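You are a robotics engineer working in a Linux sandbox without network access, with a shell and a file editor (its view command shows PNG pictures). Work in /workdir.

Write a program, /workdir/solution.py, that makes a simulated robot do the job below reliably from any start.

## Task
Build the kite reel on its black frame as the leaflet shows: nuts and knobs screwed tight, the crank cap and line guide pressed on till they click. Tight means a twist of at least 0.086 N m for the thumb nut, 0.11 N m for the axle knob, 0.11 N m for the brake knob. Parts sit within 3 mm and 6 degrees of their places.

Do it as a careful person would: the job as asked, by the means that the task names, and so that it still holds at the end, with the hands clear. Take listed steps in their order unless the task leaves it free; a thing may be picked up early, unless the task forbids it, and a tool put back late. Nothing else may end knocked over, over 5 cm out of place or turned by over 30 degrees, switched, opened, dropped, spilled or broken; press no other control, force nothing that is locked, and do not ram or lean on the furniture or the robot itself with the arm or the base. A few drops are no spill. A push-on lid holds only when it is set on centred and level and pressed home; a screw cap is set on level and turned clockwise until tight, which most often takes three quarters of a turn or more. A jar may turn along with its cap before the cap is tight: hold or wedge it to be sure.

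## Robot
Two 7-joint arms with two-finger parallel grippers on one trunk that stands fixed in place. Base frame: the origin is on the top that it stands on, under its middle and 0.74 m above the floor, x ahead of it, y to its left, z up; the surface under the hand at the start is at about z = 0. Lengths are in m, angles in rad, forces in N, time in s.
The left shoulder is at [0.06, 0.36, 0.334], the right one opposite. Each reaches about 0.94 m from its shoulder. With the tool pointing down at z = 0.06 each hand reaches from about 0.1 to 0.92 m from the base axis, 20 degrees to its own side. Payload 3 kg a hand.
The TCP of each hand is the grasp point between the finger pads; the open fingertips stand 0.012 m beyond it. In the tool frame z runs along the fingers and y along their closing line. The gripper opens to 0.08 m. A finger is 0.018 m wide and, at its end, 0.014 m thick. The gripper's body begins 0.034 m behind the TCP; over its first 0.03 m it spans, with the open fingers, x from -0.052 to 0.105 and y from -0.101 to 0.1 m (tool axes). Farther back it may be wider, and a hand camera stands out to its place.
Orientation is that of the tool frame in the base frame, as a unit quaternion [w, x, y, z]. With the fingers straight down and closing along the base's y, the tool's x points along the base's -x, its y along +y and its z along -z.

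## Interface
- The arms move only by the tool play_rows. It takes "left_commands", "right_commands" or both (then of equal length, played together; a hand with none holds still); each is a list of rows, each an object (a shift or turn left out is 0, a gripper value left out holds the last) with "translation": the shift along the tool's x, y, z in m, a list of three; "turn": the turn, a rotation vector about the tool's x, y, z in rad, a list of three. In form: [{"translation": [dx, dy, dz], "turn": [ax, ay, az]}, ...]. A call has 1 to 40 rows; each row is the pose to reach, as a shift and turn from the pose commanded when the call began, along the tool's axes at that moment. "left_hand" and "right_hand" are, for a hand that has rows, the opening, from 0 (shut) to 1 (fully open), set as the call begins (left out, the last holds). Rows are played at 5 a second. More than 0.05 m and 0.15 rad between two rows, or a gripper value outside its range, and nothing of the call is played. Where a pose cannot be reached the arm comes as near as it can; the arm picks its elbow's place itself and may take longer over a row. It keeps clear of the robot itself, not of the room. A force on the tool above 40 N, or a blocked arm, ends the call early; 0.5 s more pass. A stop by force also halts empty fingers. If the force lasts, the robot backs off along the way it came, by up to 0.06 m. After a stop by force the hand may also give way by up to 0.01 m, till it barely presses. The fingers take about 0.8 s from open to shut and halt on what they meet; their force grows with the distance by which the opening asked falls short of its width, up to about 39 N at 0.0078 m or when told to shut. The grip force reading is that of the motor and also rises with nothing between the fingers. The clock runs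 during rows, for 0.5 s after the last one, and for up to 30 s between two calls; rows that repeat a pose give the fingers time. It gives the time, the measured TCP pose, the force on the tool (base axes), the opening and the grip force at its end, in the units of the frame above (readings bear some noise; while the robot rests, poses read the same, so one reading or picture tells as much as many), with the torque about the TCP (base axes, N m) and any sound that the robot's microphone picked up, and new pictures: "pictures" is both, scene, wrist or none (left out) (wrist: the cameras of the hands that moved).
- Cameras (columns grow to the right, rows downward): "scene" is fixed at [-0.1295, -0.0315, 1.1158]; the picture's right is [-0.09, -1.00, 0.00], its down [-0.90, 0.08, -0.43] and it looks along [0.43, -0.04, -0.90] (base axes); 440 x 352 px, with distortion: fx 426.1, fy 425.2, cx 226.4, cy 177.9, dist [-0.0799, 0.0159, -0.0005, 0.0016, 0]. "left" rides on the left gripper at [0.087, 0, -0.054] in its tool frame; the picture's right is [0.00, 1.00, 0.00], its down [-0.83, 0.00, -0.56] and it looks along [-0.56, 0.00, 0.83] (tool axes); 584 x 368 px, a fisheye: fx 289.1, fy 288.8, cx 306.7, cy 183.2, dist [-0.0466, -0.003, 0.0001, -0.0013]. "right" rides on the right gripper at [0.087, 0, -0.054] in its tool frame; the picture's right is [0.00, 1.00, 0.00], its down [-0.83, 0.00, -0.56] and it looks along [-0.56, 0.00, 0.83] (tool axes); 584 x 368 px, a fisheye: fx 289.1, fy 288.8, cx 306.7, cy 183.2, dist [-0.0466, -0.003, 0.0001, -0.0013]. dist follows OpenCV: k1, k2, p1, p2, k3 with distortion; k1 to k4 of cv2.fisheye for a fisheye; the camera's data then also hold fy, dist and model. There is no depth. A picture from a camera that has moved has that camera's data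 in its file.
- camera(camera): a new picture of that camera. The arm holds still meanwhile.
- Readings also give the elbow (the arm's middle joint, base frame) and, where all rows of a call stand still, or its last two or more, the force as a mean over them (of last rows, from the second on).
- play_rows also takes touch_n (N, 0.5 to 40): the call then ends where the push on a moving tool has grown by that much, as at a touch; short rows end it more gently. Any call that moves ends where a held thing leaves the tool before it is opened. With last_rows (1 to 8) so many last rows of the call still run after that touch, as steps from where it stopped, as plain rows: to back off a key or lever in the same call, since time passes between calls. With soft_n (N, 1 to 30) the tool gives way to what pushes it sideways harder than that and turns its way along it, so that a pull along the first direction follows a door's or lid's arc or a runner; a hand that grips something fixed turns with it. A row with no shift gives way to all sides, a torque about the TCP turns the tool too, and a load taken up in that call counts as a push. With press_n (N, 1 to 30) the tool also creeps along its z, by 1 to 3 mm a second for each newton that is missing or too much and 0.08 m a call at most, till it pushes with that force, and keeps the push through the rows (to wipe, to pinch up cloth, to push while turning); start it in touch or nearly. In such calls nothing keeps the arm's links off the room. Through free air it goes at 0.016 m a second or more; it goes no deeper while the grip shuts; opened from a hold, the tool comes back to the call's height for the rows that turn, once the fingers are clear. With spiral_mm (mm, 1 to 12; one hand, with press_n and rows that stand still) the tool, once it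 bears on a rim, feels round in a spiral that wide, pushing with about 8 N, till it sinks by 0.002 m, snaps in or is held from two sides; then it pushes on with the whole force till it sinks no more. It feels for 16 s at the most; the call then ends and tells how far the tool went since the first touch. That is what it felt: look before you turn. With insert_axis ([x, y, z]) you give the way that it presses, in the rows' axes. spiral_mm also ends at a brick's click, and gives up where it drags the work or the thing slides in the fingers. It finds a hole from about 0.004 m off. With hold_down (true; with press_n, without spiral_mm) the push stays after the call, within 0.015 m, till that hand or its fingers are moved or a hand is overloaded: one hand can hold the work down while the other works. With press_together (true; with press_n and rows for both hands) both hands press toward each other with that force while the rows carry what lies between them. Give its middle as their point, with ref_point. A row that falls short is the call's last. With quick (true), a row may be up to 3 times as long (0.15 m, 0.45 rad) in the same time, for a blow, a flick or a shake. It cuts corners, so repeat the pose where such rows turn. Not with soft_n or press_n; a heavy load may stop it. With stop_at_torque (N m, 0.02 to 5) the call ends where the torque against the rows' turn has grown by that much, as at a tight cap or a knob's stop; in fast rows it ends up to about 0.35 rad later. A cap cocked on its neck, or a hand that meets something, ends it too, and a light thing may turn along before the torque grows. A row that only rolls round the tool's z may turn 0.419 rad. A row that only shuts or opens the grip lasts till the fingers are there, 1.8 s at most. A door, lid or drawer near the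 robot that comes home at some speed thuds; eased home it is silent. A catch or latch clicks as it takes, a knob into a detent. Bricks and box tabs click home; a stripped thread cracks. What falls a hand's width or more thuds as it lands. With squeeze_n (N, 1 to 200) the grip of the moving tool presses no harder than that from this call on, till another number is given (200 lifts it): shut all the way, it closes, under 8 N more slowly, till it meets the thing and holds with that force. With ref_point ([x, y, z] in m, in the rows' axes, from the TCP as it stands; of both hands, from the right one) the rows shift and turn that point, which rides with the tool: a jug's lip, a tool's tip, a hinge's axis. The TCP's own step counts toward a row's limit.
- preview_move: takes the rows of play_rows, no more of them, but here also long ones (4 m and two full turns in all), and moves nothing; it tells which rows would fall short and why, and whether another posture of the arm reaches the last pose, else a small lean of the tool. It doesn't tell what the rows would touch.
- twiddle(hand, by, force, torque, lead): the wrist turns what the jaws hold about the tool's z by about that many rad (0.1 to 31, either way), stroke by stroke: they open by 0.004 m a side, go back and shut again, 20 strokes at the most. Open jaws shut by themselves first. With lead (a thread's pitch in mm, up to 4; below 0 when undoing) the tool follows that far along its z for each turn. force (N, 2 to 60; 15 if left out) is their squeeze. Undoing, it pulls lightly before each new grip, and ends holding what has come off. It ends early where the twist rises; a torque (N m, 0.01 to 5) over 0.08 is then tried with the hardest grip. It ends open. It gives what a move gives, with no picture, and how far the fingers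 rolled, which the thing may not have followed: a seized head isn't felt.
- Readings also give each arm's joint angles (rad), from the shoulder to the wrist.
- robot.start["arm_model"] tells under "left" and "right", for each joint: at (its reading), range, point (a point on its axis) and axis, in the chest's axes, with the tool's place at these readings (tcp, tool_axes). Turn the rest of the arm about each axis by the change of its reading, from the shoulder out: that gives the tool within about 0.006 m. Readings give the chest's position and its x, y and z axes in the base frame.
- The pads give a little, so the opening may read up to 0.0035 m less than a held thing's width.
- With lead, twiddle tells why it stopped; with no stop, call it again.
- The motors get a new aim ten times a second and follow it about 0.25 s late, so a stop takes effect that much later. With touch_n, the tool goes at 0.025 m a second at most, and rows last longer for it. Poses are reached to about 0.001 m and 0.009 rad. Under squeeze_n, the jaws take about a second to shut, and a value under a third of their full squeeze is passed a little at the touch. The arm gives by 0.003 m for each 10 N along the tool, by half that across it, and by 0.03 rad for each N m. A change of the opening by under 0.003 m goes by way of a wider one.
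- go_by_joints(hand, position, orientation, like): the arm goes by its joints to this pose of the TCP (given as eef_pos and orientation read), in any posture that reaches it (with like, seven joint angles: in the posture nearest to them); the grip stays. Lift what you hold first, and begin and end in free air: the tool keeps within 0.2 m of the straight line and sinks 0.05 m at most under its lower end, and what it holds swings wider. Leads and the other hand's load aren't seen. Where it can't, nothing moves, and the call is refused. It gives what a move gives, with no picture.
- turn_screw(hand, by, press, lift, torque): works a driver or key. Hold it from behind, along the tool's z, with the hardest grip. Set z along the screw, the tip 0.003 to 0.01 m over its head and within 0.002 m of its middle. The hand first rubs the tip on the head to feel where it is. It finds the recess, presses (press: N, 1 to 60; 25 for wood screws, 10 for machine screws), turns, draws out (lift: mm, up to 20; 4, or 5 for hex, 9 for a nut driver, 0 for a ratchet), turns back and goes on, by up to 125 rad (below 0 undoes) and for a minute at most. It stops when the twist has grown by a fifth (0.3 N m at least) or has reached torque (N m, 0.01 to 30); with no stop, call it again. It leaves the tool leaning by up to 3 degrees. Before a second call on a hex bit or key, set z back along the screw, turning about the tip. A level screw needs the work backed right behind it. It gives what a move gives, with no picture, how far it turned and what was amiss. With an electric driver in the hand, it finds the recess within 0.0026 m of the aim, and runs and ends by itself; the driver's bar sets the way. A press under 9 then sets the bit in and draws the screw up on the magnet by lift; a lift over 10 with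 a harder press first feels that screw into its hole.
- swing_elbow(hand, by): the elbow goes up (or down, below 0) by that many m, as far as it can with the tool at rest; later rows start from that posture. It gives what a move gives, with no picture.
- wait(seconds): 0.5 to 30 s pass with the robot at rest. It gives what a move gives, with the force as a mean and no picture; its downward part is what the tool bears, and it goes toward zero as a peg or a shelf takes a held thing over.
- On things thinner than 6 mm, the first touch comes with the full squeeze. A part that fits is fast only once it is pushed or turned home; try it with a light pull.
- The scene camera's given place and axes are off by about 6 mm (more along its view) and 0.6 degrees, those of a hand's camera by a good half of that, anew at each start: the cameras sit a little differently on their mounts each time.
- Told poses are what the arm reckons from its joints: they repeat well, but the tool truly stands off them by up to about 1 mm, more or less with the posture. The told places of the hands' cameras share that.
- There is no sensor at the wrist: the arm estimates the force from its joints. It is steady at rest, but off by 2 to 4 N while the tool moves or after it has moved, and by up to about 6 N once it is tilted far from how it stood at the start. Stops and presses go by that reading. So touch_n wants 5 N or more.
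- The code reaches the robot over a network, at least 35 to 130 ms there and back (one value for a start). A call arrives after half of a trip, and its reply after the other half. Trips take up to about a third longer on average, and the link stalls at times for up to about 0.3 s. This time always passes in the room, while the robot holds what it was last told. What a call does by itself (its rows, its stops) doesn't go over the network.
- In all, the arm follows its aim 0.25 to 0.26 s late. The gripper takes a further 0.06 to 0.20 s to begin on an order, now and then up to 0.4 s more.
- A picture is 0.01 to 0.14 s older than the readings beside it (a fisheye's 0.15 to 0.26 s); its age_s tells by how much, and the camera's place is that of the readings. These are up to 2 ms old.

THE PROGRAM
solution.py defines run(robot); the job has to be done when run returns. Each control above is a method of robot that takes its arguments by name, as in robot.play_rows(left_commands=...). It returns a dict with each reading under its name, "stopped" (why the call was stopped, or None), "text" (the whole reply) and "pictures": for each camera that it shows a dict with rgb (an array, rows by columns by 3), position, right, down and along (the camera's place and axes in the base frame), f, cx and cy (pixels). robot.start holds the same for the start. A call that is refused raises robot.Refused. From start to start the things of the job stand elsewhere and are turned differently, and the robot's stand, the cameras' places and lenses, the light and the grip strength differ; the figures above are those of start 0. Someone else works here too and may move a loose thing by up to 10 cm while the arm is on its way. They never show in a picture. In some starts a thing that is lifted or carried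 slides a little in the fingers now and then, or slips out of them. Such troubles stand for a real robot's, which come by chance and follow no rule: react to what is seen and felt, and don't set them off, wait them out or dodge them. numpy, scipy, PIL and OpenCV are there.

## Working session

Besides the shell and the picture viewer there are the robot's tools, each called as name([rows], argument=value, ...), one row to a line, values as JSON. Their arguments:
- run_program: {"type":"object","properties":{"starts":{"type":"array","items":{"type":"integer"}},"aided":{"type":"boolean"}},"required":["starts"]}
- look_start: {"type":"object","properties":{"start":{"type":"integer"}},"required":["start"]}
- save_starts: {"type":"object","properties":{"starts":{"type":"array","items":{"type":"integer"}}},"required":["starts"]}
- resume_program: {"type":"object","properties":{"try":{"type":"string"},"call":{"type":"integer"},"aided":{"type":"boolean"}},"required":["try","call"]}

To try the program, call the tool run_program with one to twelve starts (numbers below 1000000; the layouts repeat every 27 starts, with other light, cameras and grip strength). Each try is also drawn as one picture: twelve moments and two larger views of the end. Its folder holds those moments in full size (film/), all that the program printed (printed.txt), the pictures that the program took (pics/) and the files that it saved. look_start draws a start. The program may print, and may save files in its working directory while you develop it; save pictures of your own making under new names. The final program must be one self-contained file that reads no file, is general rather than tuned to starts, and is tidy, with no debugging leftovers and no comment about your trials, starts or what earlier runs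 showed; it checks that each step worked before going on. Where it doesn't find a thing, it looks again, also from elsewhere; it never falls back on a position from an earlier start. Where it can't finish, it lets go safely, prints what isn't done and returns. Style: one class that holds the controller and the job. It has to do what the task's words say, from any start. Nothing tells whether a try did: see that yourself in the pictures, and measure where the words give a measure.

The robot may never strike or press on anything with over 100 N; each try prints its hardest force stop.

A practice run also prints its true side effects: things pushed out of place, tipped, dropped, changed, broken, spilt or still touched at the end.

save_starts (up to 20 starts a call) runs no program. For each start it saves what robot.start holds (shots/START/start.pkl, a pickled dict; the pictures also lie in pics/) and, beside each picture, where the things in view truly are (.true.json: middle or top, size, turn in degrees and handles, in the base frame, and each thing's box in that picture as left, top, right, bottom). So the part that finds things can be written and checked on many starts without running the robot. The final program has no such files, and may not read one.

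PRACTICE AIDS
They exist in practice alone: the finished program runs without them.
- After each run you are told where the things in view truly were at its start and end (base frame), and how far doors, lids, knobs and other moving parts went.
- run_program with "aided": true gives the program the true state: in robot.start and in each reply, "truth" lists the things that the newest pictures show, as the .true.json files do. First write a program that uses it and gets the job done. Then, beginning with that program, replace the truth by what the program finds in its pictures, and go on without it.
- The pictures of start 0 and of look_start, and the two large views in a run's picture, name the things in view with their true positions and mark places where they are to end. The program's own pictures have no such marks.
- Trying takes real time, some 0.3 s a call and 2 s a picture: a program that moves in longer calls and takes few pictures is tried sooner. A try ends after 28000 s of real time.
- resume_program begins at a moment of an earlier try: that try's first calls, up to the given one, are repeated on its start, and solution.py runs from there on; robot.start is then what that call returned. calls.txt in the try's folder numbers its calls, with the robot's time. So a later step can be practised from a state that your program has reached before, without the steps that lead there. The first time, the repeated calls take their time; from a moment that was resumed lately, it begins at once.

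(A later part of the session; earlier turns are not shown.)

```bash
cd /workdir; cat src/w_find.py src/x_plan.py
```

```text
    # ---------------------------------------------------------------- finding things

    def map_table(self, views):
        """Finds the table's top and the fixtures on it from the colours seen at each spot."""
        votes = np.full(TABLE_GRID.shape[:2] + (4,), 1e-9)
        for view in views:
            seen = self.in_sight(view, TABLE_GRID)
            at = tuple(self.project(view, TABLE_GRID[seen]).round().astype(int).T[::-1])
            colours, dark = view.colours[at], view.lightness[at] < -0.4
            votes[seen] += (np.c_[(colours == WOOD) & ~dark, colours == BROWN,
                                  dark & np.isin(colours, (GREY, BROWN)), np.ones(len(dark))]
                            / np.linalg.norm(TABLE_GRID[seen] - view.place, axis=1)[:, None] ** 4)
        wood, brown, dark = np.moveaxis(votes[..., :3] / votes[..., 3:], -1, 0)
        patches = ndimage.label(ndimage.binary_opening(wood > 0.75, np.ones((5, 5))))[0]
        ours = patches == np.bincount(patches[patches > 0]).argmax()
        top = np.zeros(ours.shape, np.uint8)
        cv2.fillConvexPoly(top, cv2.convexHull(np.argwhere(ours)[:, ::-1].astype(np.int32)), 1)
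        self.edge_distance = ndimage.distance_transform_edt(np.pad(top, 1))[1:-1, 1:-1] * CELL
        half_turn = np.radians(np.arange(-90, 90, 1.5))
        jig, worth = self.locate(dark * top, 0.0317, 0.1718, half_turn)
        if worth < 0.4:
            raise RuntimeError("the frame is not in sight")
        ends = [make_pose(jig[:3] + 0.0472 * heading(yaw + np.pi / 2), yaw)
                for yaw in (jig[3], wrap(jig[3] + np.pi))]
        near = sorted(views, key=lambda view: np.linalg.norm(view.place - jig[:3]))[:3]
        upper = np.vstack([SHAPES[kind] for kind in FRAME_KINDS[1:]])
        frame = max(ends, key=lambda pose: sum(
            self.best_pose(view, upper, pose_grid(pose, 0.01, 0.001))[1] for view in near))
        self.fixtures = [thing(kind, frame, "fixed") for kind in FRAME_KINDS]
        brown[np.abs((TABLE_GRID - jig[:3]) @ heading(jig[3])) < 0.045] = 0
        stand, worth = self.locate(brown * top, 0.019, 0.019, half_turn[30:90:5])
        if worth > 0.15:
            self.fixtures.append(thing("stand", stand, "fixed"))
        foot, worth = self.locate((1 - wood) * (self.edge_distance > 0.04), 0.02, 0.212,
                                  half_turn[40:80], open_back=True)
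        if worth > 0.5:
            foot[:3] -= 0.02 * heading(foot[3])
            self.fixtures.append(thing("leaflet", foot, "fixed"))

    @staticmethod
    def locate(shares, a, b, yaws, open_back=False):
        """The pose of a rectangle with half sides a and b that is fullest, with least round it."""
        span = np.arange(-int((b + 0.03) / CELL), int((b + 0.03) / CELL) + 1) * CELL
        spots = np.stack(np.meshgrid(span, span, 0.0, indexing="ij"), -1)[:, :, 0]
        best = None, -1.0
        for yaw in yaws:
            x, y, _ = np.moveaxis(spots @ rot(2, yaw), -1, 0)
            outside = np.maximum(np.abs(x) - a, np.abs(y) - b)
            inner = np.clip(0.5 - outside / CELL, 0, 1)
            ring = (1 - inner) * (outside < 0.016) * ((x < a) | (not open_back))
            scores = cv2.filter2D(shares, -1, inner / inner.sum() - ring / ring.sum(),
                                  borderType=cv2.BORDER_CONSTANT)
            if scores.max() > best[1]:
                best = make_pose(TABLE_GRID.reshape(-1, 3)[scores.argmax()], yaw), scores.max()
        return best

    def table_margin(self, position):
        """How far inside the table's edge this spot lies."""
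        cell = ((position[..., :2] - TABLE_GRID[0, 0, :2]) / CELL).round().astype(int)
        cell = np.clip(cell, 0, np.array(TABLE_GRID.shape[:2]) - 1)
        return self.edge_distance[cell[..., 0], cell[..., 1]]

    def covers(self, view, points, item, margin=0.0):
        """Which points this thing hides from the camera."""
        axes = pose_axes(item.pose)
        return hidden((points - item.pose[:3]) @ axes, (self.eye(view)[0] - item.pose[:3]) @ axes,
                      grown(SHAPES[item.kind], margin))

    def open_table(self, view):
        """Each pixel's spot on the table, and whether the hand and the reel leave it in sight."""
        rows, columns = view.colours.shape
        ground = self.on_plane(view, np.dstack(np.meshgrid(np.arange(columns), np.arange(rows))), 0.0)
        coarse = ground[1::3, 1::3]
        clear = self.in_sight(view, coarse)
        for item in self.fixtures + [part for part in self.parts if part.state == "fitted"]:
            if item.kind != "leaflet":
                clear[clear] = ~self.covers(view, coarse[clear], item, 0.002)
        return ground, cv2.resize(clear.astype(np.uint8), (columns, rows), None, 0, 0, 0) > 0

    def patches(self, view, clear):
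        """The patches of a part's colour that have wood round them, each with its box of pixels."""
        fringe = ndimage.binary_dilation(np.isin(view.colours, (RED, TEAL, BLUE, GREEN)), iterations=3)
        for colour in set(COLOURS.values()):
            mask = (view.colours == colour) & clear
            if colour == GREY:
                mask = (mask | (view.colours == BROWN) & clear) & ~fringe
            blobs = ndimage.label(ndimage.binary_opening(ndimage.binary_fill_holes(mask), np.ones((3, 3))))[0]
            for label, box in enumerate(ndimage.find_objects(blobs), 1):
                box = tuple(slice(max(0, s.start - pad), s.stop + pad) for s in box
                            for pad in [6 + (s.stop - s.start) // 3])
                blob = blobs[box] == label
                ring = ndimage.binary_dilation(blob, iterations=5) & clear[box]
                ring &= ~ndimage.binary_dilation(blob, iterations=2)
                wood = ring & (view.colours[box] == WOOD)
                rim = ndimage.binary_dilation(blob) & ~blob
                if (blob.sum() > 14 and mask[box][blob].mean() > 0.3 and clear[box][rim].mean() > 0.7
                        and wood.sum() > max(0.65 * ring.sum(), 4 * blob.sum() ** 0.5)):
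                    lightness = view.lightness[box]
                    yield colour, box, blob, np.median(lightness[blob]) - np.median(lightness[wood])

    def sightings(self, view, ground, clear):
        """The parts that stand upright on the table, as far as this view tells."""
        fixtures = cKDTree(self.obstacles(self.fixtures)[:, :2])
        for colour, box, blob, lightness in self.patches(view, clear):
            middle = ground[box][blob].mean(0)
            if not self.well_seen(view, middle):
                continue
            away = np.linalg.norm(middle - view.place)
            part = max((self.compare(view, kind, ground[box], blob, clear[box]) for kind in COLOURS
                        if COLOURS[kind] == colour
                        and (colour != GREY or (kind in BLACK_KINDS) == (lightness < -0.53))),
                       key=lambda guess: guess.worth)
            if part.kind in ("spacer", "bearing"):
                sealed, contrast = self.find_seal(view, part.pose)
                part.kind = "bearing" if contrast > 0.045 or away > 0.3 and lightness < 0.15 else "spacer"
                part.pose = sealed if contrast > 0.1 else part.pose
            if (part.worth > (0.68 if colour == GREY else 0.55) and self.table_margin(part.pose) > 0.01
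                    and fixtures.query(part.pose[:2])[0] > RADIUS[part.kind] - 0.008):
                part.trust, part.view = (part.worth - 0.4) / away, view
                yield part

    @staticmethod
    def well_seen(view, spot):
        return np.linalg.norm(spot - view.place) < min(0.62, 2.1 * view.place[2])

    def update_parts(self, view):
        """Brings the list of loose parts up to date: some may be gone, others new or better seen."""
        ground, clear = self.open_table(view)
        for part in self.loose():
            points = part.pose[:3] + top_points(SHAPES[part.kind][:1]) @ pose_axes(part.pose).T
            if self.well_seen(view, part.pose[:3]) and self.in_sight(view, points).all():
                at = tuple(self.project(view, points).round().astype(int).T[::-1])
                if (clear[at] & (view.colours[at] == WOOD)).mean() > 0.85:
                    self.forget(part)
        for seen in self.sightings(view, ground, clear):
            rivals = [part for part in self.loose()
                      if distance(part.pose, seen.pose) < RADIUS[part.kind] + RADIUS[seen.kind] - 0.004]
            if all(seen.trust > part.trust * (0.3 if distance(part.pose, seen.pose) > 0.008
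                                              and view.time > part.view.time + 60 else 0.8)
                   for part in rivals):
                self.find_yaw(view, seen)
                for part in rivals:
                    self.forget(part)
                self.parts.append(seen)

    def find_yaw(self, view, part):
        """Turns a flange or the line guide until its studs, pin or sides lie on the picture's edges."""
        if part.kind in SYMMETRY and not toppled(part.pose):
            solids = SHAPES[part.kind]
            cut = 3 * (part.kind != "line guide")
            poses = [make_pose(part.pose[:3], yaw) for yaw in np.arange(0, SYMMETRY[part.kind], 0.07)]
            part.pose = max((self.best_pose(view, solids[cut:], pose_grid(pose, 0.001, 0.001, 0.02, 0.02),
                                            [solids[:cut]]) for pose in poses), key=lambda found: found[1])[0]

    def loose(self, kind=None):
        return [part for part in self.parts if part.state == "loose" and kind in (None, part.kind)]

    def forget(self, part):
        self.parts = [other for other in self.parts if other is not part]

    def find_seal(self, view, pose):
        """The nearby pose at which a bearing's seal would be darkest beside its rings, and by how much."""
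        poses = pose_grid(pose, 0.004, 0.0005)
        circle = np.array([heading(angle) for angle in np.arange(0, 6.28, 0.4)])
        rings = np.array([0.0056, 0.0076, 0.0096])[:, None, None] * circle + 0.007 * UP
        pixels = self.project(view, poses[:, None, :3] + rings.reshape(-1, 3)).astype(np.float32)
        inner, seal, outer = np.split(cv2.remap(view.lightness, pixels, None, cv2.INTER_LINEAR), 3, 1)
        contrasts = np.percentile((inner + outer) / 2 - seal, 35, axis=1)
        return poses[contrasts.argmax()], contrasts.max()

    def attitudes(self, kind):
        """The yaws and tilts at which a part may rest; only one that was dropped may lie on its side."""
        angles = [(yaw, 0.0, 0.0) for yaw in np.arange(4 if kind == "line guide" else 1) * np.pi / 4]
        if kind in self.dropped and kind in TOPPLING:
            angles += [(yaw, *tilts) for yaw in YAWS for tilts in LYING.get(kind, [(np.pi / 2, 0.0)])]
        return angles

    def compare(self, view, kind, ground, blob, clear):
        """Rests a part of this kind where the patch is, and rates how well their outlines agree."""
        thin = (slice(None, None, 1 + len(blob) // 70),) * 2
        ground, blob, clear = ground[thin], blob[thin], clear[thin]
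        place, middle = self.eye(view)[0], ground[blob].mean(0)
        best = thing(kind, None, "loose", worth=-1.0)
        for angles in self.attitudes(kind):
            share = SHAPES[kind][0, 5] / 2 / place[2]
            part = thing(kind, resting_pose(kind, middle + share * (place - middle) * [1, 1, 0], angles), "loose")
            for step in range(4):
                shape = self.covers(view, ground, part)
                if step < 3 and (shape & clear).any():
                    part.pose[:3] += (1 - share) * (middle - ground[shape & clear].mean(0))
            part.worth = ((shape & blob).sum() / ((shape | blob) & clear).sum()
                          * min(1.0, 1.5 * (shape & clear).sum() / max(1, shape.sum())))
            best = max(best, part, key=lambda guess: guess.worth)
        return best

    # ---------------------------------------------------------------- choosing grips and places

    def seat(self, step):
        """The pose of the step's part once it is home."""
        place, on_reel, _ = POSTS[step.post]
        yaw = self.reel_yaw if on_reel or step.kind in LARGE else self.frame[3]
        return make_pose(self.frame[:3] * [1, 1, 0] + rot(2, yaw) @ np.r_[place, step.seat], yaw)

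    def holds(self, part, lean):
        """The tool's axes, its place from the part's foot, the width there and a cost, for each hold."""
        width, tips = GRIPS[part.kind]
        yaws = {"studded flange": part.pose[3] + np.arange(6) * np.pi / 3,
                "line guide": part.pose[3] + np.array([0.5, 1.5]) * np.pi}.get(part.kind, YAWS)
        sine, cosine = abs(np.sin(lean)), np.cos(lean)
        corner, depth = FINGERTIP * sine - 0.009 * cosine, FINGERTIP * cosine + 0.009 * sine
        height = max(tips + (depth if lean else FINGERTIP), hand_depth(tool_axes(0.0, lean)) + 0.002)
        sides = (-1, 1) if part.kind == "spool" else (0,)
        for yaw, side, beyond in product(yaws, sides, (0.001, 0.005) if lean else (0.0,)):
            axes, ahead = tool_axes(yaw, lean), max(corner, 0.0) + beyond
            if height - depth + (ahead - corner) * sine / cosine <= max(tips + 0.004, HEIGHT[part.kind] - 0.002):
                reach = side * SPOOL_WALL * axes[:, 1] + height * UP - np.sign(lean) * ahead * heading(yaw)
                yield axes, reach, width, 150 * beyond

    def righting_holds(self, part, lean):
        """Holds across a toppled part, leaning toward its top so that the hand can tip it up."""
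        own = pose_axes(part.pose)
        on_head, width = own[2, 2] < -0.7, GRIPS[part.kind][0]
        width = 2 * RADIUS[part.kind] if on_head else width / 2 if part.pose[5] else width
        waist = own[:, 2] * HEIGHT[part.kind] * (0.37 if on_head else 0.63)
        for yaw in YAWS if on_head else [np.arctan2(own[1, 2], own[0, 2]) + np.pi * (lean > 0)]:
            axes = tool_axes(yaw, lean)
            lack = hand_depth(axes) + 0.0015 - waist[2] - part_depth(part.kind, own)
            yield axes, waist - axes[:, 2] * max(0.004, lack / np.cos(lean)), width, 0.0

    def grips(self, part, lean, points):
        """The ways of closing the fingers on the part that keep the hand off these points."""
        if "flange" in part.kind:
            pins = top_points(SHAPES[part.kind][3:]) @ pose_axes(part.pose).T
            points = np.vstack([points, part.pose[:3] + pins])
        for axes, reach, width, cost in (self.righting_holds if toppled(part.pose) else self.holds)(part, lean):
            for opening in (width + 0.014, width + 0.007):
                gap = self.hand_gap(part.pose[:3] + reach, axes, opening, points)
                if gap > 0.008 or gap > 0.0025 and opening < width + 0.01:
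                    yield SimpleNamespace(
                        axes=axes, reach=reach, width=width, opening=opening, gap=gap, lean=lean,
                        offset=-reach @ axes, part_axes=axes.T @ pose_axes(part.pose),
                        cost=cost + 3 * abs(lean) + 0.1 * abs(wrap(tool_yaw(axes)))
                        + 100 * max(0.012 - gap, 0) + 30 * (width + 0.014 - opening))
                    break

    def placing_yaws(self, step, offset, part_axes):
        """The tool's headings at which a part that is held like this can go on its post."""
        yaw = self.seat(step)[3]
        turned = yaw - np.arctan2(*(tool_axes(0.0) @ part_axes)[[1, 0], 0])
        thirds = np.arange(3) * 2 * np.pi / 3
        if step.kind == "spool":
            return (yaw - np.sign(offset[1]) * np.pi / -2 + thirds[:, None] + [0, -0.3, 0.3]).ravel()
        if step.kind == "thumb nut":
            return yaw + np.arctan2(*POSTS[step.post][0][::-1]) + np.array([0, np.pi])
        if step.kind == "line guide":
            return [yaw - np.pi / 2]
        return {"studded flange": turned + thirds, "crank flange": [turned],
                "bearing": self.reel_yaw + np.arange(6) * np.pi / 3}.get(step.kind, YAWS[::2])

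    def placing(self, hand, step, offset, part_axes):
        """The cost and the tool's axes of the plainest way to set the part on, or None."""
        room, options = cKDTree(self.obstacles()), []
        others = self.obstacles(self.loose() + self.fixtures[len(FRAME_KINDS):])
        for yaw in self.placing_yaws(step, offset, part_axes):
            axes = tool_axes(yaw)
            position = np.r_[self.seat(step)[:2], step.let_go] - axes @ offset
            found = self.posture(hand, position, axes, room, self.roll_room(step))
            if found and self.hand_gap(position, axes, 0.04, others) > 0.004:
                options.append((found[1] + 0.1 * abs(wrap(yaw)), axes))
        return min(options, key=lambda option: option[0], default=None)

    @staticmethod
    def roll_room(step):
        return 0.15 + (SCREWS[step.kind][3] / 2 if step.kind in SCREWS else 0.0)

    def plan_grip(self, part, step=None, leans=(0.0,), points=None):
        """The best grip that an arm can reach; with a step, one from which it can also fit the part."""
        points = self.obstacles(without=part) if points is None else points
        room, placings, best = cKDTree(self.obstacles()), {}, SimpleNamespace(cost=np.inf, hand=None)
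        for lean in leans:
            grips = self.grips(part, lean, points) if 3 * abs(lean) < best.cost else []
            for grip, hand in product(sorted(grips, key=lambda grip: grip.cost), SIDE):
                found = grip.cost < best.cost and self.posture(hand, part.pose[:3] + grip.reach, grip.axes, room)
                placing = 0.0, None
                if found and step:
                    key = hand, grip.offset[1].round(2), tool_yaw(grip.axes) * (part.kind in SYMMETRY)
                    if key not in placings:
                        placings[key] = self.placing(hand, step, grip.offset, grip.part_axes)
                    placing = placings[key]
                repeats = sum(1 + (abs(wrap(tool_yaw(grip.axes) - yaw)) < 0.4)
                              for kind, used, yaw in self.tried if (kind, used) == (part.kind, hand))
                if found and placing and (cost := grip.cost + found[1] + placing[0] + 0.7 * repeats) < best.cost:
                    best = SimpleNamespace(**{**vars(grip), "cost": cost}, hand=hand, placing=placing[1])
        return best if best.hand else None

    def free_spots(self, kind, start):
        """Places on the table where this part can wait until its turn, the nearest first."""
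        points = self.obstacles(self.fixtures + self.parts + self.whole_reel())
        spots = TABLE_GRID[::5, ::5].reshape(-1, 3)
        gaps = np.minimum(cKDTree(points[:, :2]).query(spots[:, :2])[0], self.table_margin(spots) - 0.03)
        gaps -= RADIUS[kind]
        bases = np.hypot(spots[:, 0] - SHOULDER[0], np.abs(spots[:, 1]) - SHOULDER[1])
        usable = (gaps > 0.035) & (bases > 0.22 + RADIUS[kind]) & (spots[:, 0] > 0.17)
        costs = (np.linalg.norm(spots - self.frame[:3], axis=1) + np.linalg.norm(spots - start, axis=1)
                 - 6 * np.minimum(gaps, 0.07))
        for spot in spots[usable][np.argsort(costs[usable])][:60]:
            plan = self.plan_grip(thing(kind, make_pose(spot), "loose"), points=points)
            if plan and plan.gap > 0.005:
                yield spot

    def whole_reel(self):
        return [thing(step.kind, self.seat(step), "fitted") for step in STEPS]

    def handiest(self, position, axes):
        """The hand that reaches this pose most easily."""
        room = cKDTree(self.obstacles())
        return min(SIDE, key=lambda hand: (self.posture(hand, position, axes, room) or (None, np.inf))[1]
                   + 0.3 * (hand in self.resting))
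```

```bash
cd /workdir; cat src/x_skills.py
```

```text
    # ---------------------------------------------------------------- measuring from close by

    def two_views(self, hand, position, axes, opening, without=None):
        """From above this pose, looks steeply down at what lies under it, and then from the pose."""
        points = self.obstacles(without=without)
        room, forward = cKDTree(points), heading(tool_yaw(axes))
        for ahead, up in ((0.05, 0.025), (0.05, 0.06), (0.03, 0.08), (0.0, 0.08)):
            outlook = position + ahead * forward + up * UP
            if (self.hand_gap(outlook - 0.02 * UP, axes, opening, points) > 0.006
                    and self.posture(hand, outlook, axes, room)):
                break
        self.reach(hand, position + up * UP, axes)
        self.move(hand, outlook, axes)
        views = [self.look(hand)]
        self.reach(hand, position + up * UP, axes)
        self.reach(hand, position, axes)
        return views + [self.look(hand)]

    def reach(self, hand, position, axes=None, **options):
        if not self.move(hand, position, axes, **options):
            raise RuntimeError(f"the {hand} hand was stopped on its way")

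    def approach(self, hand, position, axes, above, roll_room=0.15):
        if not self.travel(hand, position, axes, above, roll_room):
            raise RuntimeError(f"the {hand} arm finds no way to its goal")

    def cover(self, pose, without=None):
        """The solids of the parts that are on the reel, in the frame of this pose."""
        solids = [np.zeros((0, 6))]
        for part in self.parts:
            if part.state == "fitted" and part is not without and part.step.post not in ("socket", "brake post"):
                own = SHAPES[part.kind]
                places = part.pose[:3] + own[:, :3] * [1, 1, 0] @ rot(2, part.pose[3]).T
                places = (places - pose[:3]) @ rot(2, pose[3])
                solids.append(np.c_[places[:, :2], own[:, 2:4], own[:, 4:] + places[:, 2:]])
        return np.vstack(solids)

    def measure_post(self, views, step):
        """The pose of the step's post in these views; its height is the arm's error there."""
        solids = POSTS[step.post][2].copy()
        solids[:, 4] = np.maximum(solids[:, 4], step.seat * (step.post != "socket"))
        if step.kind == "crank cap":
            solids[:, 4] = 0.098
        solids = solids[solids[:, 5] >= solids[:, 4]]
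        pose = self.seat(step) * [1, 1, 0, 1, 0, 0]
        turn, cover = 0.1 * (step.post == "studs"), [self.cover(pose)]
        pose = self.best_pose(views[0], solids, pose_grid(pose, 0.004 if turn else 0.006, 0.001, turn, 0.02), cover)[0]
        pose, worth = self.fit(views, solids, pose, [0.003, 0.003, 0.001, turn, 0, 0], cover)
        if worth < 0.3:
            raise RuntimeError(f"the {step.post} is not where it should be")
        if turn:
            self.turned_reel(pose[3])
        return pose

    def turned_reel(self, yaw):
        """Notes the reel's heading, and with it where the parts on it stand."""
        self.reel_yaw = yaw
        for part in self.parts:
            if part.state == "fitted":
                part.pose[[0, 1, 3]] = self.seat(part.step)[[0, 1, 3]]

    def measure_reel(self):
        """Finds the axle and the reel's heading from above; tells which hand looked."""
        position, axes = self.frame[:3] + [0.03, 0, 0.16], tool_axes(0.0)
        hand = self.handiest(position, axes)
        self.approach(hand, position, axes, 0.0)
        view, pose = self.look(hand), make_pose(self.frame[:3] * [1, 1, 0], self.reel_yaw)
        solids = np.vstack([SHAPES["axle"], self.cover(pose)])
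        radii = np.hypot(solids[:, 0], solids[:, 1])
        half = np.pi if radii.max() > STUD_RADIUS + 0.01 else np.pi / 3
        pose = max((self.best_pose(view, solids[radii > 0.01],
                                   pose_grid(pose + [0, 0, 0, turn, 0, 0], 0.002, 0.001, 0.03, 0.015),
                                   [solids[radii < 0.01]])
                    for turn in np.arange(-half, half, 0.075)), key=lambda found: found[1])[0]
        pose = self.fit([view], solids, pose, [0.002, 0.002, 0.0005, 0.05, 0, 0])[0]
        self.frame[:2] = pose[:2]
        self.turned_reel(pose[3])
        return hand

    def seen_in_hand(self, view):
        """Where this view shows the held part, in the tool's frame."""
        held = view.held
        pose = np.r_[view.tcp + view.tool @ held.offset,
                     Rotation.from_matrix(view.tool @ held.axes).as_euler("ZXY")]
        solids = SHAPES[held.part.kind]
        poses = pose_grid(pose, 0.004, 0.001)
        pose = self.best_pose(view, solids, poses, past_load=False)[0]
        pose, worth = self.fit([view], solids, pose, [0.003, 0.003, 0, 0, 0, 0], past_load=False)
        return (pose[:3] - view.tcp) @ view.tool, worth

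    def check_grip(self, hand, view=None):
        """Makes sure that the part is still in the fingers and, with a view, that it has not slid."""
        held = self.held[hand]
        if self.width(hand) < held.width - 0.003:
            self.held[hand] = None
            self.forget(held.part)
            self.dropped.add(held.part.kind)
            raise RuntimeError(f"the {held.part.kind} slipped out of the fingers")
        allowed = 0.0022 if held.part.kind in LARGE else 0.0032
        if view and np.linalg.norm(self.seen_in_hand(view)[0] - held.seen) > allowed:
            raise RuntimeError(f"the {held.part.kind} slid in the fingers")

    # ---------------------------------------------------------------- picking up and setting down

    def find_again(self, part, plan, above):
        """Looks at a loose part from above its grip; gives it and its pose as this arm measures it."""
        kind, position = part.kind, part.pose[:3] + plan.reach
        self.set_opening(plan.hand, plan.opening)
        self.approach(plan.hand, position, plan.axes, above + 0.06)
        views = self.two_views(plan.hand, position + above * UP, plan.axes, plan.opening)
        for view in views:
            self.update_parts(view)
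        found = next((other for other in self.loose(kind) if distance(other.pose, part.pose) < 0.012), None)
        if not found or np.abs(found.pose[4:] - part.pose[4:]).max() > 0.1:
            raise RuntimeError(f"the {kind} is no longer where it was")
        period = 2 * np.pi if 0 < part.pose[4:].sum() < 3 else SYMMETRY.get(kind, 0.0)
        pose, turn = found.pose.copy(), 0.1 * (period > 0)
        pose[3] = part.pose[3] + (period and wrap(pose[3] - part.pose[3], period))
        pose = self.best_pose(views[0], SHAPES[kind], pose_grid(pose, 0.004, 0.001, 2 * turn, 0.04))[0]
        pose, worth = self.fit(views, SHAPES[kind], pose, [0.003, 0.003, 0.001, turn, 0, 0])
        if worth < 0.3:
            self.forget(found)
            raise RuntimeError(f"what was taken for the {kind} does not look like it")
        found.pose[[0, 1, 3]] = pose[[0, 1, 3]]
        return found, pose

    def pick(self, part, plan):
        """Finds the part again from close by, grips it as planned and lifts it."""
        hand, kind, planned = plan.hand, part.kind, part.pose[3]
        above = max(HEIGHT[kind] + 0.03 - plan.reach[2], 0.025)
        part, pose = self.find_again(part, plan, above)
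        axes, position = rot(2, pose[3] - planned) @ plan.axes, pose[:3] + rot(2, pose[3] - planned) @ plan.reach
        if (abs(pose[3] - planned) > 0.3
                or self.hand_gap(position, axes, plan.opening, self.obstacles(without=part)) < 0.0015):
            raise RuntimeError(f"the {kind} needs another grip")
        self.reach(hand, position + above * UP, axes)
        self.settle(hand, position + above * UP, axes)
        self.move(hand, self.aim[hand][0] - above * UP, step=0.02, touch_n=10)
        if np.linalg.norm(self.tcp(hand) - position) > 0.003:
            raise RuntimeError(f"the fingers did not get down round the {kind}")
        self.shut(hand, 25 if kind == "line guide" else 200)
        if not -0.005 < self.width(hand) - plan.width < 0.002:
            self.set_opening(hand, plan.opening)
            raise RuntimeError(f"the fingers did not close on the {kind}")
        offset = (pose[:3] - self.tcp(hand)) @ self.tool(hand)
        offset[1] = plan.offset[1]
        part.state = "held"
        held = self.held[hand] = SimpleNamespace(
            part=part, offset=offset, axes=self.tool(hand).T @ pose_axes(pose), width=self.width(hand))
        held.seen = toppled(pose) or self.seen_in_hand(self.look(hand))[0]
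        self.shift(hand, 0.02 * UP, step=0.005)
        self.check_grip(hand)
        self.shift(hand, (TRAVEL_HEIGHT - self.aim[hand][0][2]) * UP, step=0.02)
        self.check_grip(hand)

    def foot(self, hand):
        return (self.tcp(hand) + self.tool(hand) @ self.held[hand].offset)[2]

    def lower(self, hand, height, force=6):
        """Lowers the held part to that height or until it touches."""
        self.shift(hand, (height - self.foot(hand)) * UP, step=0.003, rest=2, touch_n=force)

    def let_go(self, hand, pose, state):
        held = self.held[hand]
        self.set_opening(hand, held.width + 0.01)
        held.part.pose, held.part.state, self.held[hand] = pose, state, None

    @staticmethod
    def setting_lean(held):
        """The tool's lean that stands the held part up as far as the table allows, and its height then."""
        upright = np.arctan2(-held.axes[0, 2], -held.axes[2, 2])
        for lean in np.linspace(np.clip(upright, -1.2, 0.7), 0.0, 30):
            axes = tool_axes(0.0, lean)
            height = part_depth(held.part.kind, axes @ held.axes) - (axes @ held.offset)[2]
            if hand_depth(axes) < height + 0.0025:
                break
        return lean, max(height, hand_depth(axes) + 0.001), abs(upright - lean) < 0.03

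    def put_aside(self, hand):
        """Sets the held part down on a free spot of the table, as nearly upright as the hand can."""
        held = self.held[hand]
        kind, (lean, height, stands) = held.part.kind, self.setting_lean(held)
        self.rise(hand, TRAVEL_HEIGHT)
        yaws = sorted(YAWS[::2], key=lambda yaw: abs(wrap(yaw - tool_yaw(self.tool(hand)))))
        for spot in self.free_spots(kind, self.tcp(hand) * [1, 1, 0]):
            points = self.obstacles()
            if np.linalg.norm(points[:, :2] - spot[:2], axis=1).min() < RADIUS[kind] + 0.03:
                continue
            for axes in (tool_axes(yaw, lean) for yaw in yaws):
                position = np.r_[(spot - axes @ held.offset)[:2], height]
                if self.hand_gap(position, axes, 0.05, points) > 0.01 and self.travel(hand, position, axes, 0.07):
                    break
            else:
                self.check_grip(hand)
                continue
            self.check_grip(hand)
            self.update_parts(self.look(hand))
            if np.linalg.norm(self.obstacles()[:, :2] - spot[:2], axis=1).min() > RADIUS[kind] + 0.025:
                self.reach(hand, position + 0.015 * UP)
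                self.move(hand, position - 0.004 * stands * UP, step=0.003, rest=2, touch_n=6)
                self.check_grip(hand)
                held.part.trust = 0.0
                self.let_go(hand, make_pose(spot, np.arctan2(*(axes @ held.axes)[[1, 0], 0])), "loose")
                self.shift(hand, 0.05 * UP, step=0.01)
                self.update_parts(self.look(hand))
                return
        raise RuntimeError(f"there is no room to set the {kind} down")

    # ---------------------------------------------------------------- fitting a part

    def find_post(self, hand, step, axes, offset):
        """Measures the step's post with the empty hand, held as it will be with the part in it."""
        position = np.r_[self.seat(step)[:2], step.let_go] - axes @ offset
        above = POSTS[step.post][2][:, 5].max() + 0.014 - step.let_go
        self.set_opening(hand, 0.04)
        self.approach(hand, position, axes, above + 0.04, self.roll_room(step))
        return self.measure_post(self.two_views(hand, position + above * UP, axes, 0.04), step)

    def slide_on(self, hand, step, post, axes):
        """Carries the held part to the post and lowers it, feeling for the way in where it catches."""
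        goal = post[2] + step.let_go
        position = np.r_[post[:2], goal] - axes @ self.held[hand].offset
        above = POSTS[step.post][2][:, 5].max() + 0.005 - step.let_go
        self.approach(hand, position, axes, above + 0.01, self.roll_room(step))
        self.check_grip(hand, self.look(hand))
        self.reach(hand, position + above * UP, axes)
        self.settle(hand, position + above * UP, axes)
        for width in (2, 3, 4, 0):
            self.lower(hand, goal - 0.003)
            self.check_grip(hand)
            if self.foot(hand) < goal + 0.002:
                return
            if width:
                self.shift(hand, np.zeros(3), rest=1, press_n=10, spiral_mm=width)
                self.shift(hand, 0.001 * UP)
        raise RuntimeError(f"the {step.kind} does not go on the {step.post}")

    def press_home(self, hand, step, post):
        """Presses the held part down, harder each time, until it clicks."""
        heard = self.reading["text"]
        for force in (10, 14, 19, 25, 32):
            if "snap" in heard or "click" in heard:
                return
            self.shift(hand, 0.001 * UP)
            self.lower(hand, post[2] + step.seat - 0.006, force)
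            heard = self.reading["text"]
        if "snap" not in heard and "click" not in heard:
            raise RuntimeError(f"the {step.kind} does not click")

    def roll(self, hand, by, sink=0.0, wait=0, **options):
        """Turns the tool about its own axis, after sinking a little and waiting for some rows."""
        count = 1 + int(abs(by) / 0.4)
        rows = [{"translation": [0.0, 0.0, sink], "turn": [0.0, 0.0, by * share]}
                for share in np.r_[np.zeros(wait), np.arange(1, count + 1) / count]]
        stopped = self.call("play_rows", **{hand + "_commands": rows}, **options)["stopped"]
        position, axes = self.aim[hand]
        self.took_aim(hand, None if stopped else position + sink * axes[:, 2], axes @ rot(2, by))
        if stopped:
            raise RuntimeError(f"the {hand} hand was stopped while turning")

    def go_round(self, hand, place, opening):
        """Lowers the open fingers until their tips are at this place, on either side of what is there."""
        position, axes = place + FINGERTIP * UP, self.aim[hand][1]
        self.set_opening(hand, opening)
        self.reach(hand, np.r_[place[:2], self.aim[hand][0][2]])
        self.reach(hand, position + 0.02 * UP)
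        self.settle(hand, position + 0.02 * UP, axes)
        self.shift(hand, -0.02 * UP, step=0.01, touch_n=10)
        if self.tcp(hand)[2] > position[2] + 0.003:
            raise RuntimeError("the fingers met something on their way down")

    def screw_tight(self, part, pose):
        """Turns the part at this pose stroke by stroke, down its thread and until the fingers slip on it.

        The squeeze limits the twist, which is read as the torque that goes when the fingers open.
        """
        hand, (pitch, wanted, squeeze, stroke) = part.hand, SCREWS[part.kind]
        (width, tips), depth = GRIPS[part.kind], max(0.0, pose[2] - part.step.seat)
        self.go_round(hand, pose[:3] + tips * UP, width + 0.008)
        ahead, twists = 0.0, []
        while len(twists) < 30:
            seated = part.turned > THREAD_TURN + 1
            by = 0.7 if seated else min(stroke, THREAD_TURN + 1.7 - part.turned)
            self.roll(hand, -by / 2 - ahead)
            sink = min(depth, pitch * by / 2 / np.pi)
            self.roll(hand, by, sink, 5, squeeze_n=squeeze, **{hand + "_hand": 0.0})
            gripped, loaded = self.width(hand), self.reading[hand + "_ft_torque"][2]
            self.set_opening(hand, width + 0.008)
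            if gripped < width - 0.005:
                break
            part.turned, ahead, depth = part.turned + by, by / 2, depth - sink
            if seated:
                twists.append(loaded - self.reading[hand + "_ft_torque"][2])
                if len(twists) >= 5 and np.mean(twists[-6:]) > wanted + 0.01:
                    self.roll(hand, -ahead)
                    return
                squeeze += 1.0 * (4 < len(twists) < 11)
        raise RuntimeError(f"the {part.kind} does not get tight")

    def seat_bearing(self, hand, step, pose):
        """Feels whether the bearing is down in its hub, and rocks the hub sideways until it is."""
        top = step.seat + HEIGHT["bearing"]
        for sway in (0.001, 0.0015, 0.002, 0.0025, 0.0):
            self.go_round(hand, np.r_[pose[:2], top + 0.012], 0.012)
            self.shift(hand, -0.016 * UP, step=0.003, rest=2, touch_n=8)
            seated = self.tcp(hand)[2] - FINGERTIP < top + 0.0012
            self.shift(hand, 0.015 * UP)
            if seated:
                return
            if sway:
                self.go_round(hand, np.r_[pose[:2], top - 0.0075], 0.042)
                self.shut(hand, 15)
                rows = [{"translation": (sway * heading(angle)).tolist()} for angle in np.arange(24) * np.pi / 4]
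                self.call("play_rows", **{hand + "_commands": rows + [{"translation": [0.0, 0.0, 0.0]}]})
                self.set_opening(hand, 0.042)
                self.shift(hand, 0.025 * UP)
        raise RuntimeError("the bearing does not sink into its hub")

    def inspect(self, part):
        """Looks at a part on its post from above; gives its pose there, and forgets it if it is gone."""
        hand, step = part.hand, part.step
        axes = tool_axes(part.tool_yaw + self.seat(step)[3])
        position = np.r_[part.pose[:2], step.let_go + GRIPS[part.kind][1] + FINGERTIP]
        self.rise(hand, INSPECTION_HEIGHT)
        self.set_opening(hand, 0.06)
        if distance(self.tcp(hand), position) > 0.06 or abs(wrap(tool_yaw(self.tool(hand)) - tool_yaw(axes))) > 0.3:
            self.approach(hand, position, axes, INSPECTION_HEIGHT - position[2], self.roll_room(step))
        views = self.two_views(hand, np.r_[position[:2], INSPECTION_HEIGHT], axes, 0.06)
        solids, cover = SHAPES[part.kind], [self.cover(part.pose, part)]
        pose = self.best_pose(views[0], solids, pose_grid(part.pose, 0.003, 0.001), cover)[0]
        pose, worth = self.fit(views, solids, pose, [0.003, 0.003, 0.003, 0, 0, 0], cover)
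        if worth < 0.3:
            self.forget(part)
            raise RuntimeError(f"the {part.kind} is not on its {step.post}")
        return pose

    def turn_reel_home(self):
        """Turns the reel by its crank until the crank points at the robot, as in the leaflet."""
        for _ in range(4):
            self.measure_reel()
            turn = wrap(self.frame[3] + FINAL_YAW - self.reel_yaw)
            if abs(turn) < 0.035:
                return
            grip = next(part for part in self.parts if part.kind == "crank grip" and part.state == "fitted")
            hand, pose = grip.hand, self.inspect(grip)
            self.go_round(hand, pose[:3] + 0.022 * UP, 0.03)
            self.shut(hand, 10)
            for yaw in self.reel_yaw + np.linspace(0, turn, 2 + int(abs(turn) / 0.15))[1:]:
                self.shift(hand, CRANK_RADIUS * (heading(yaw) - heading(self.reel_yaw)), step=0.003)
                self.turned_reel(yaw)
            self.set_opening(hand, 0.03)
            self.rise(hand, INSPECTION_HEIGHT)
        raise RuntimeError("the crank does not stay where it is turned")
```

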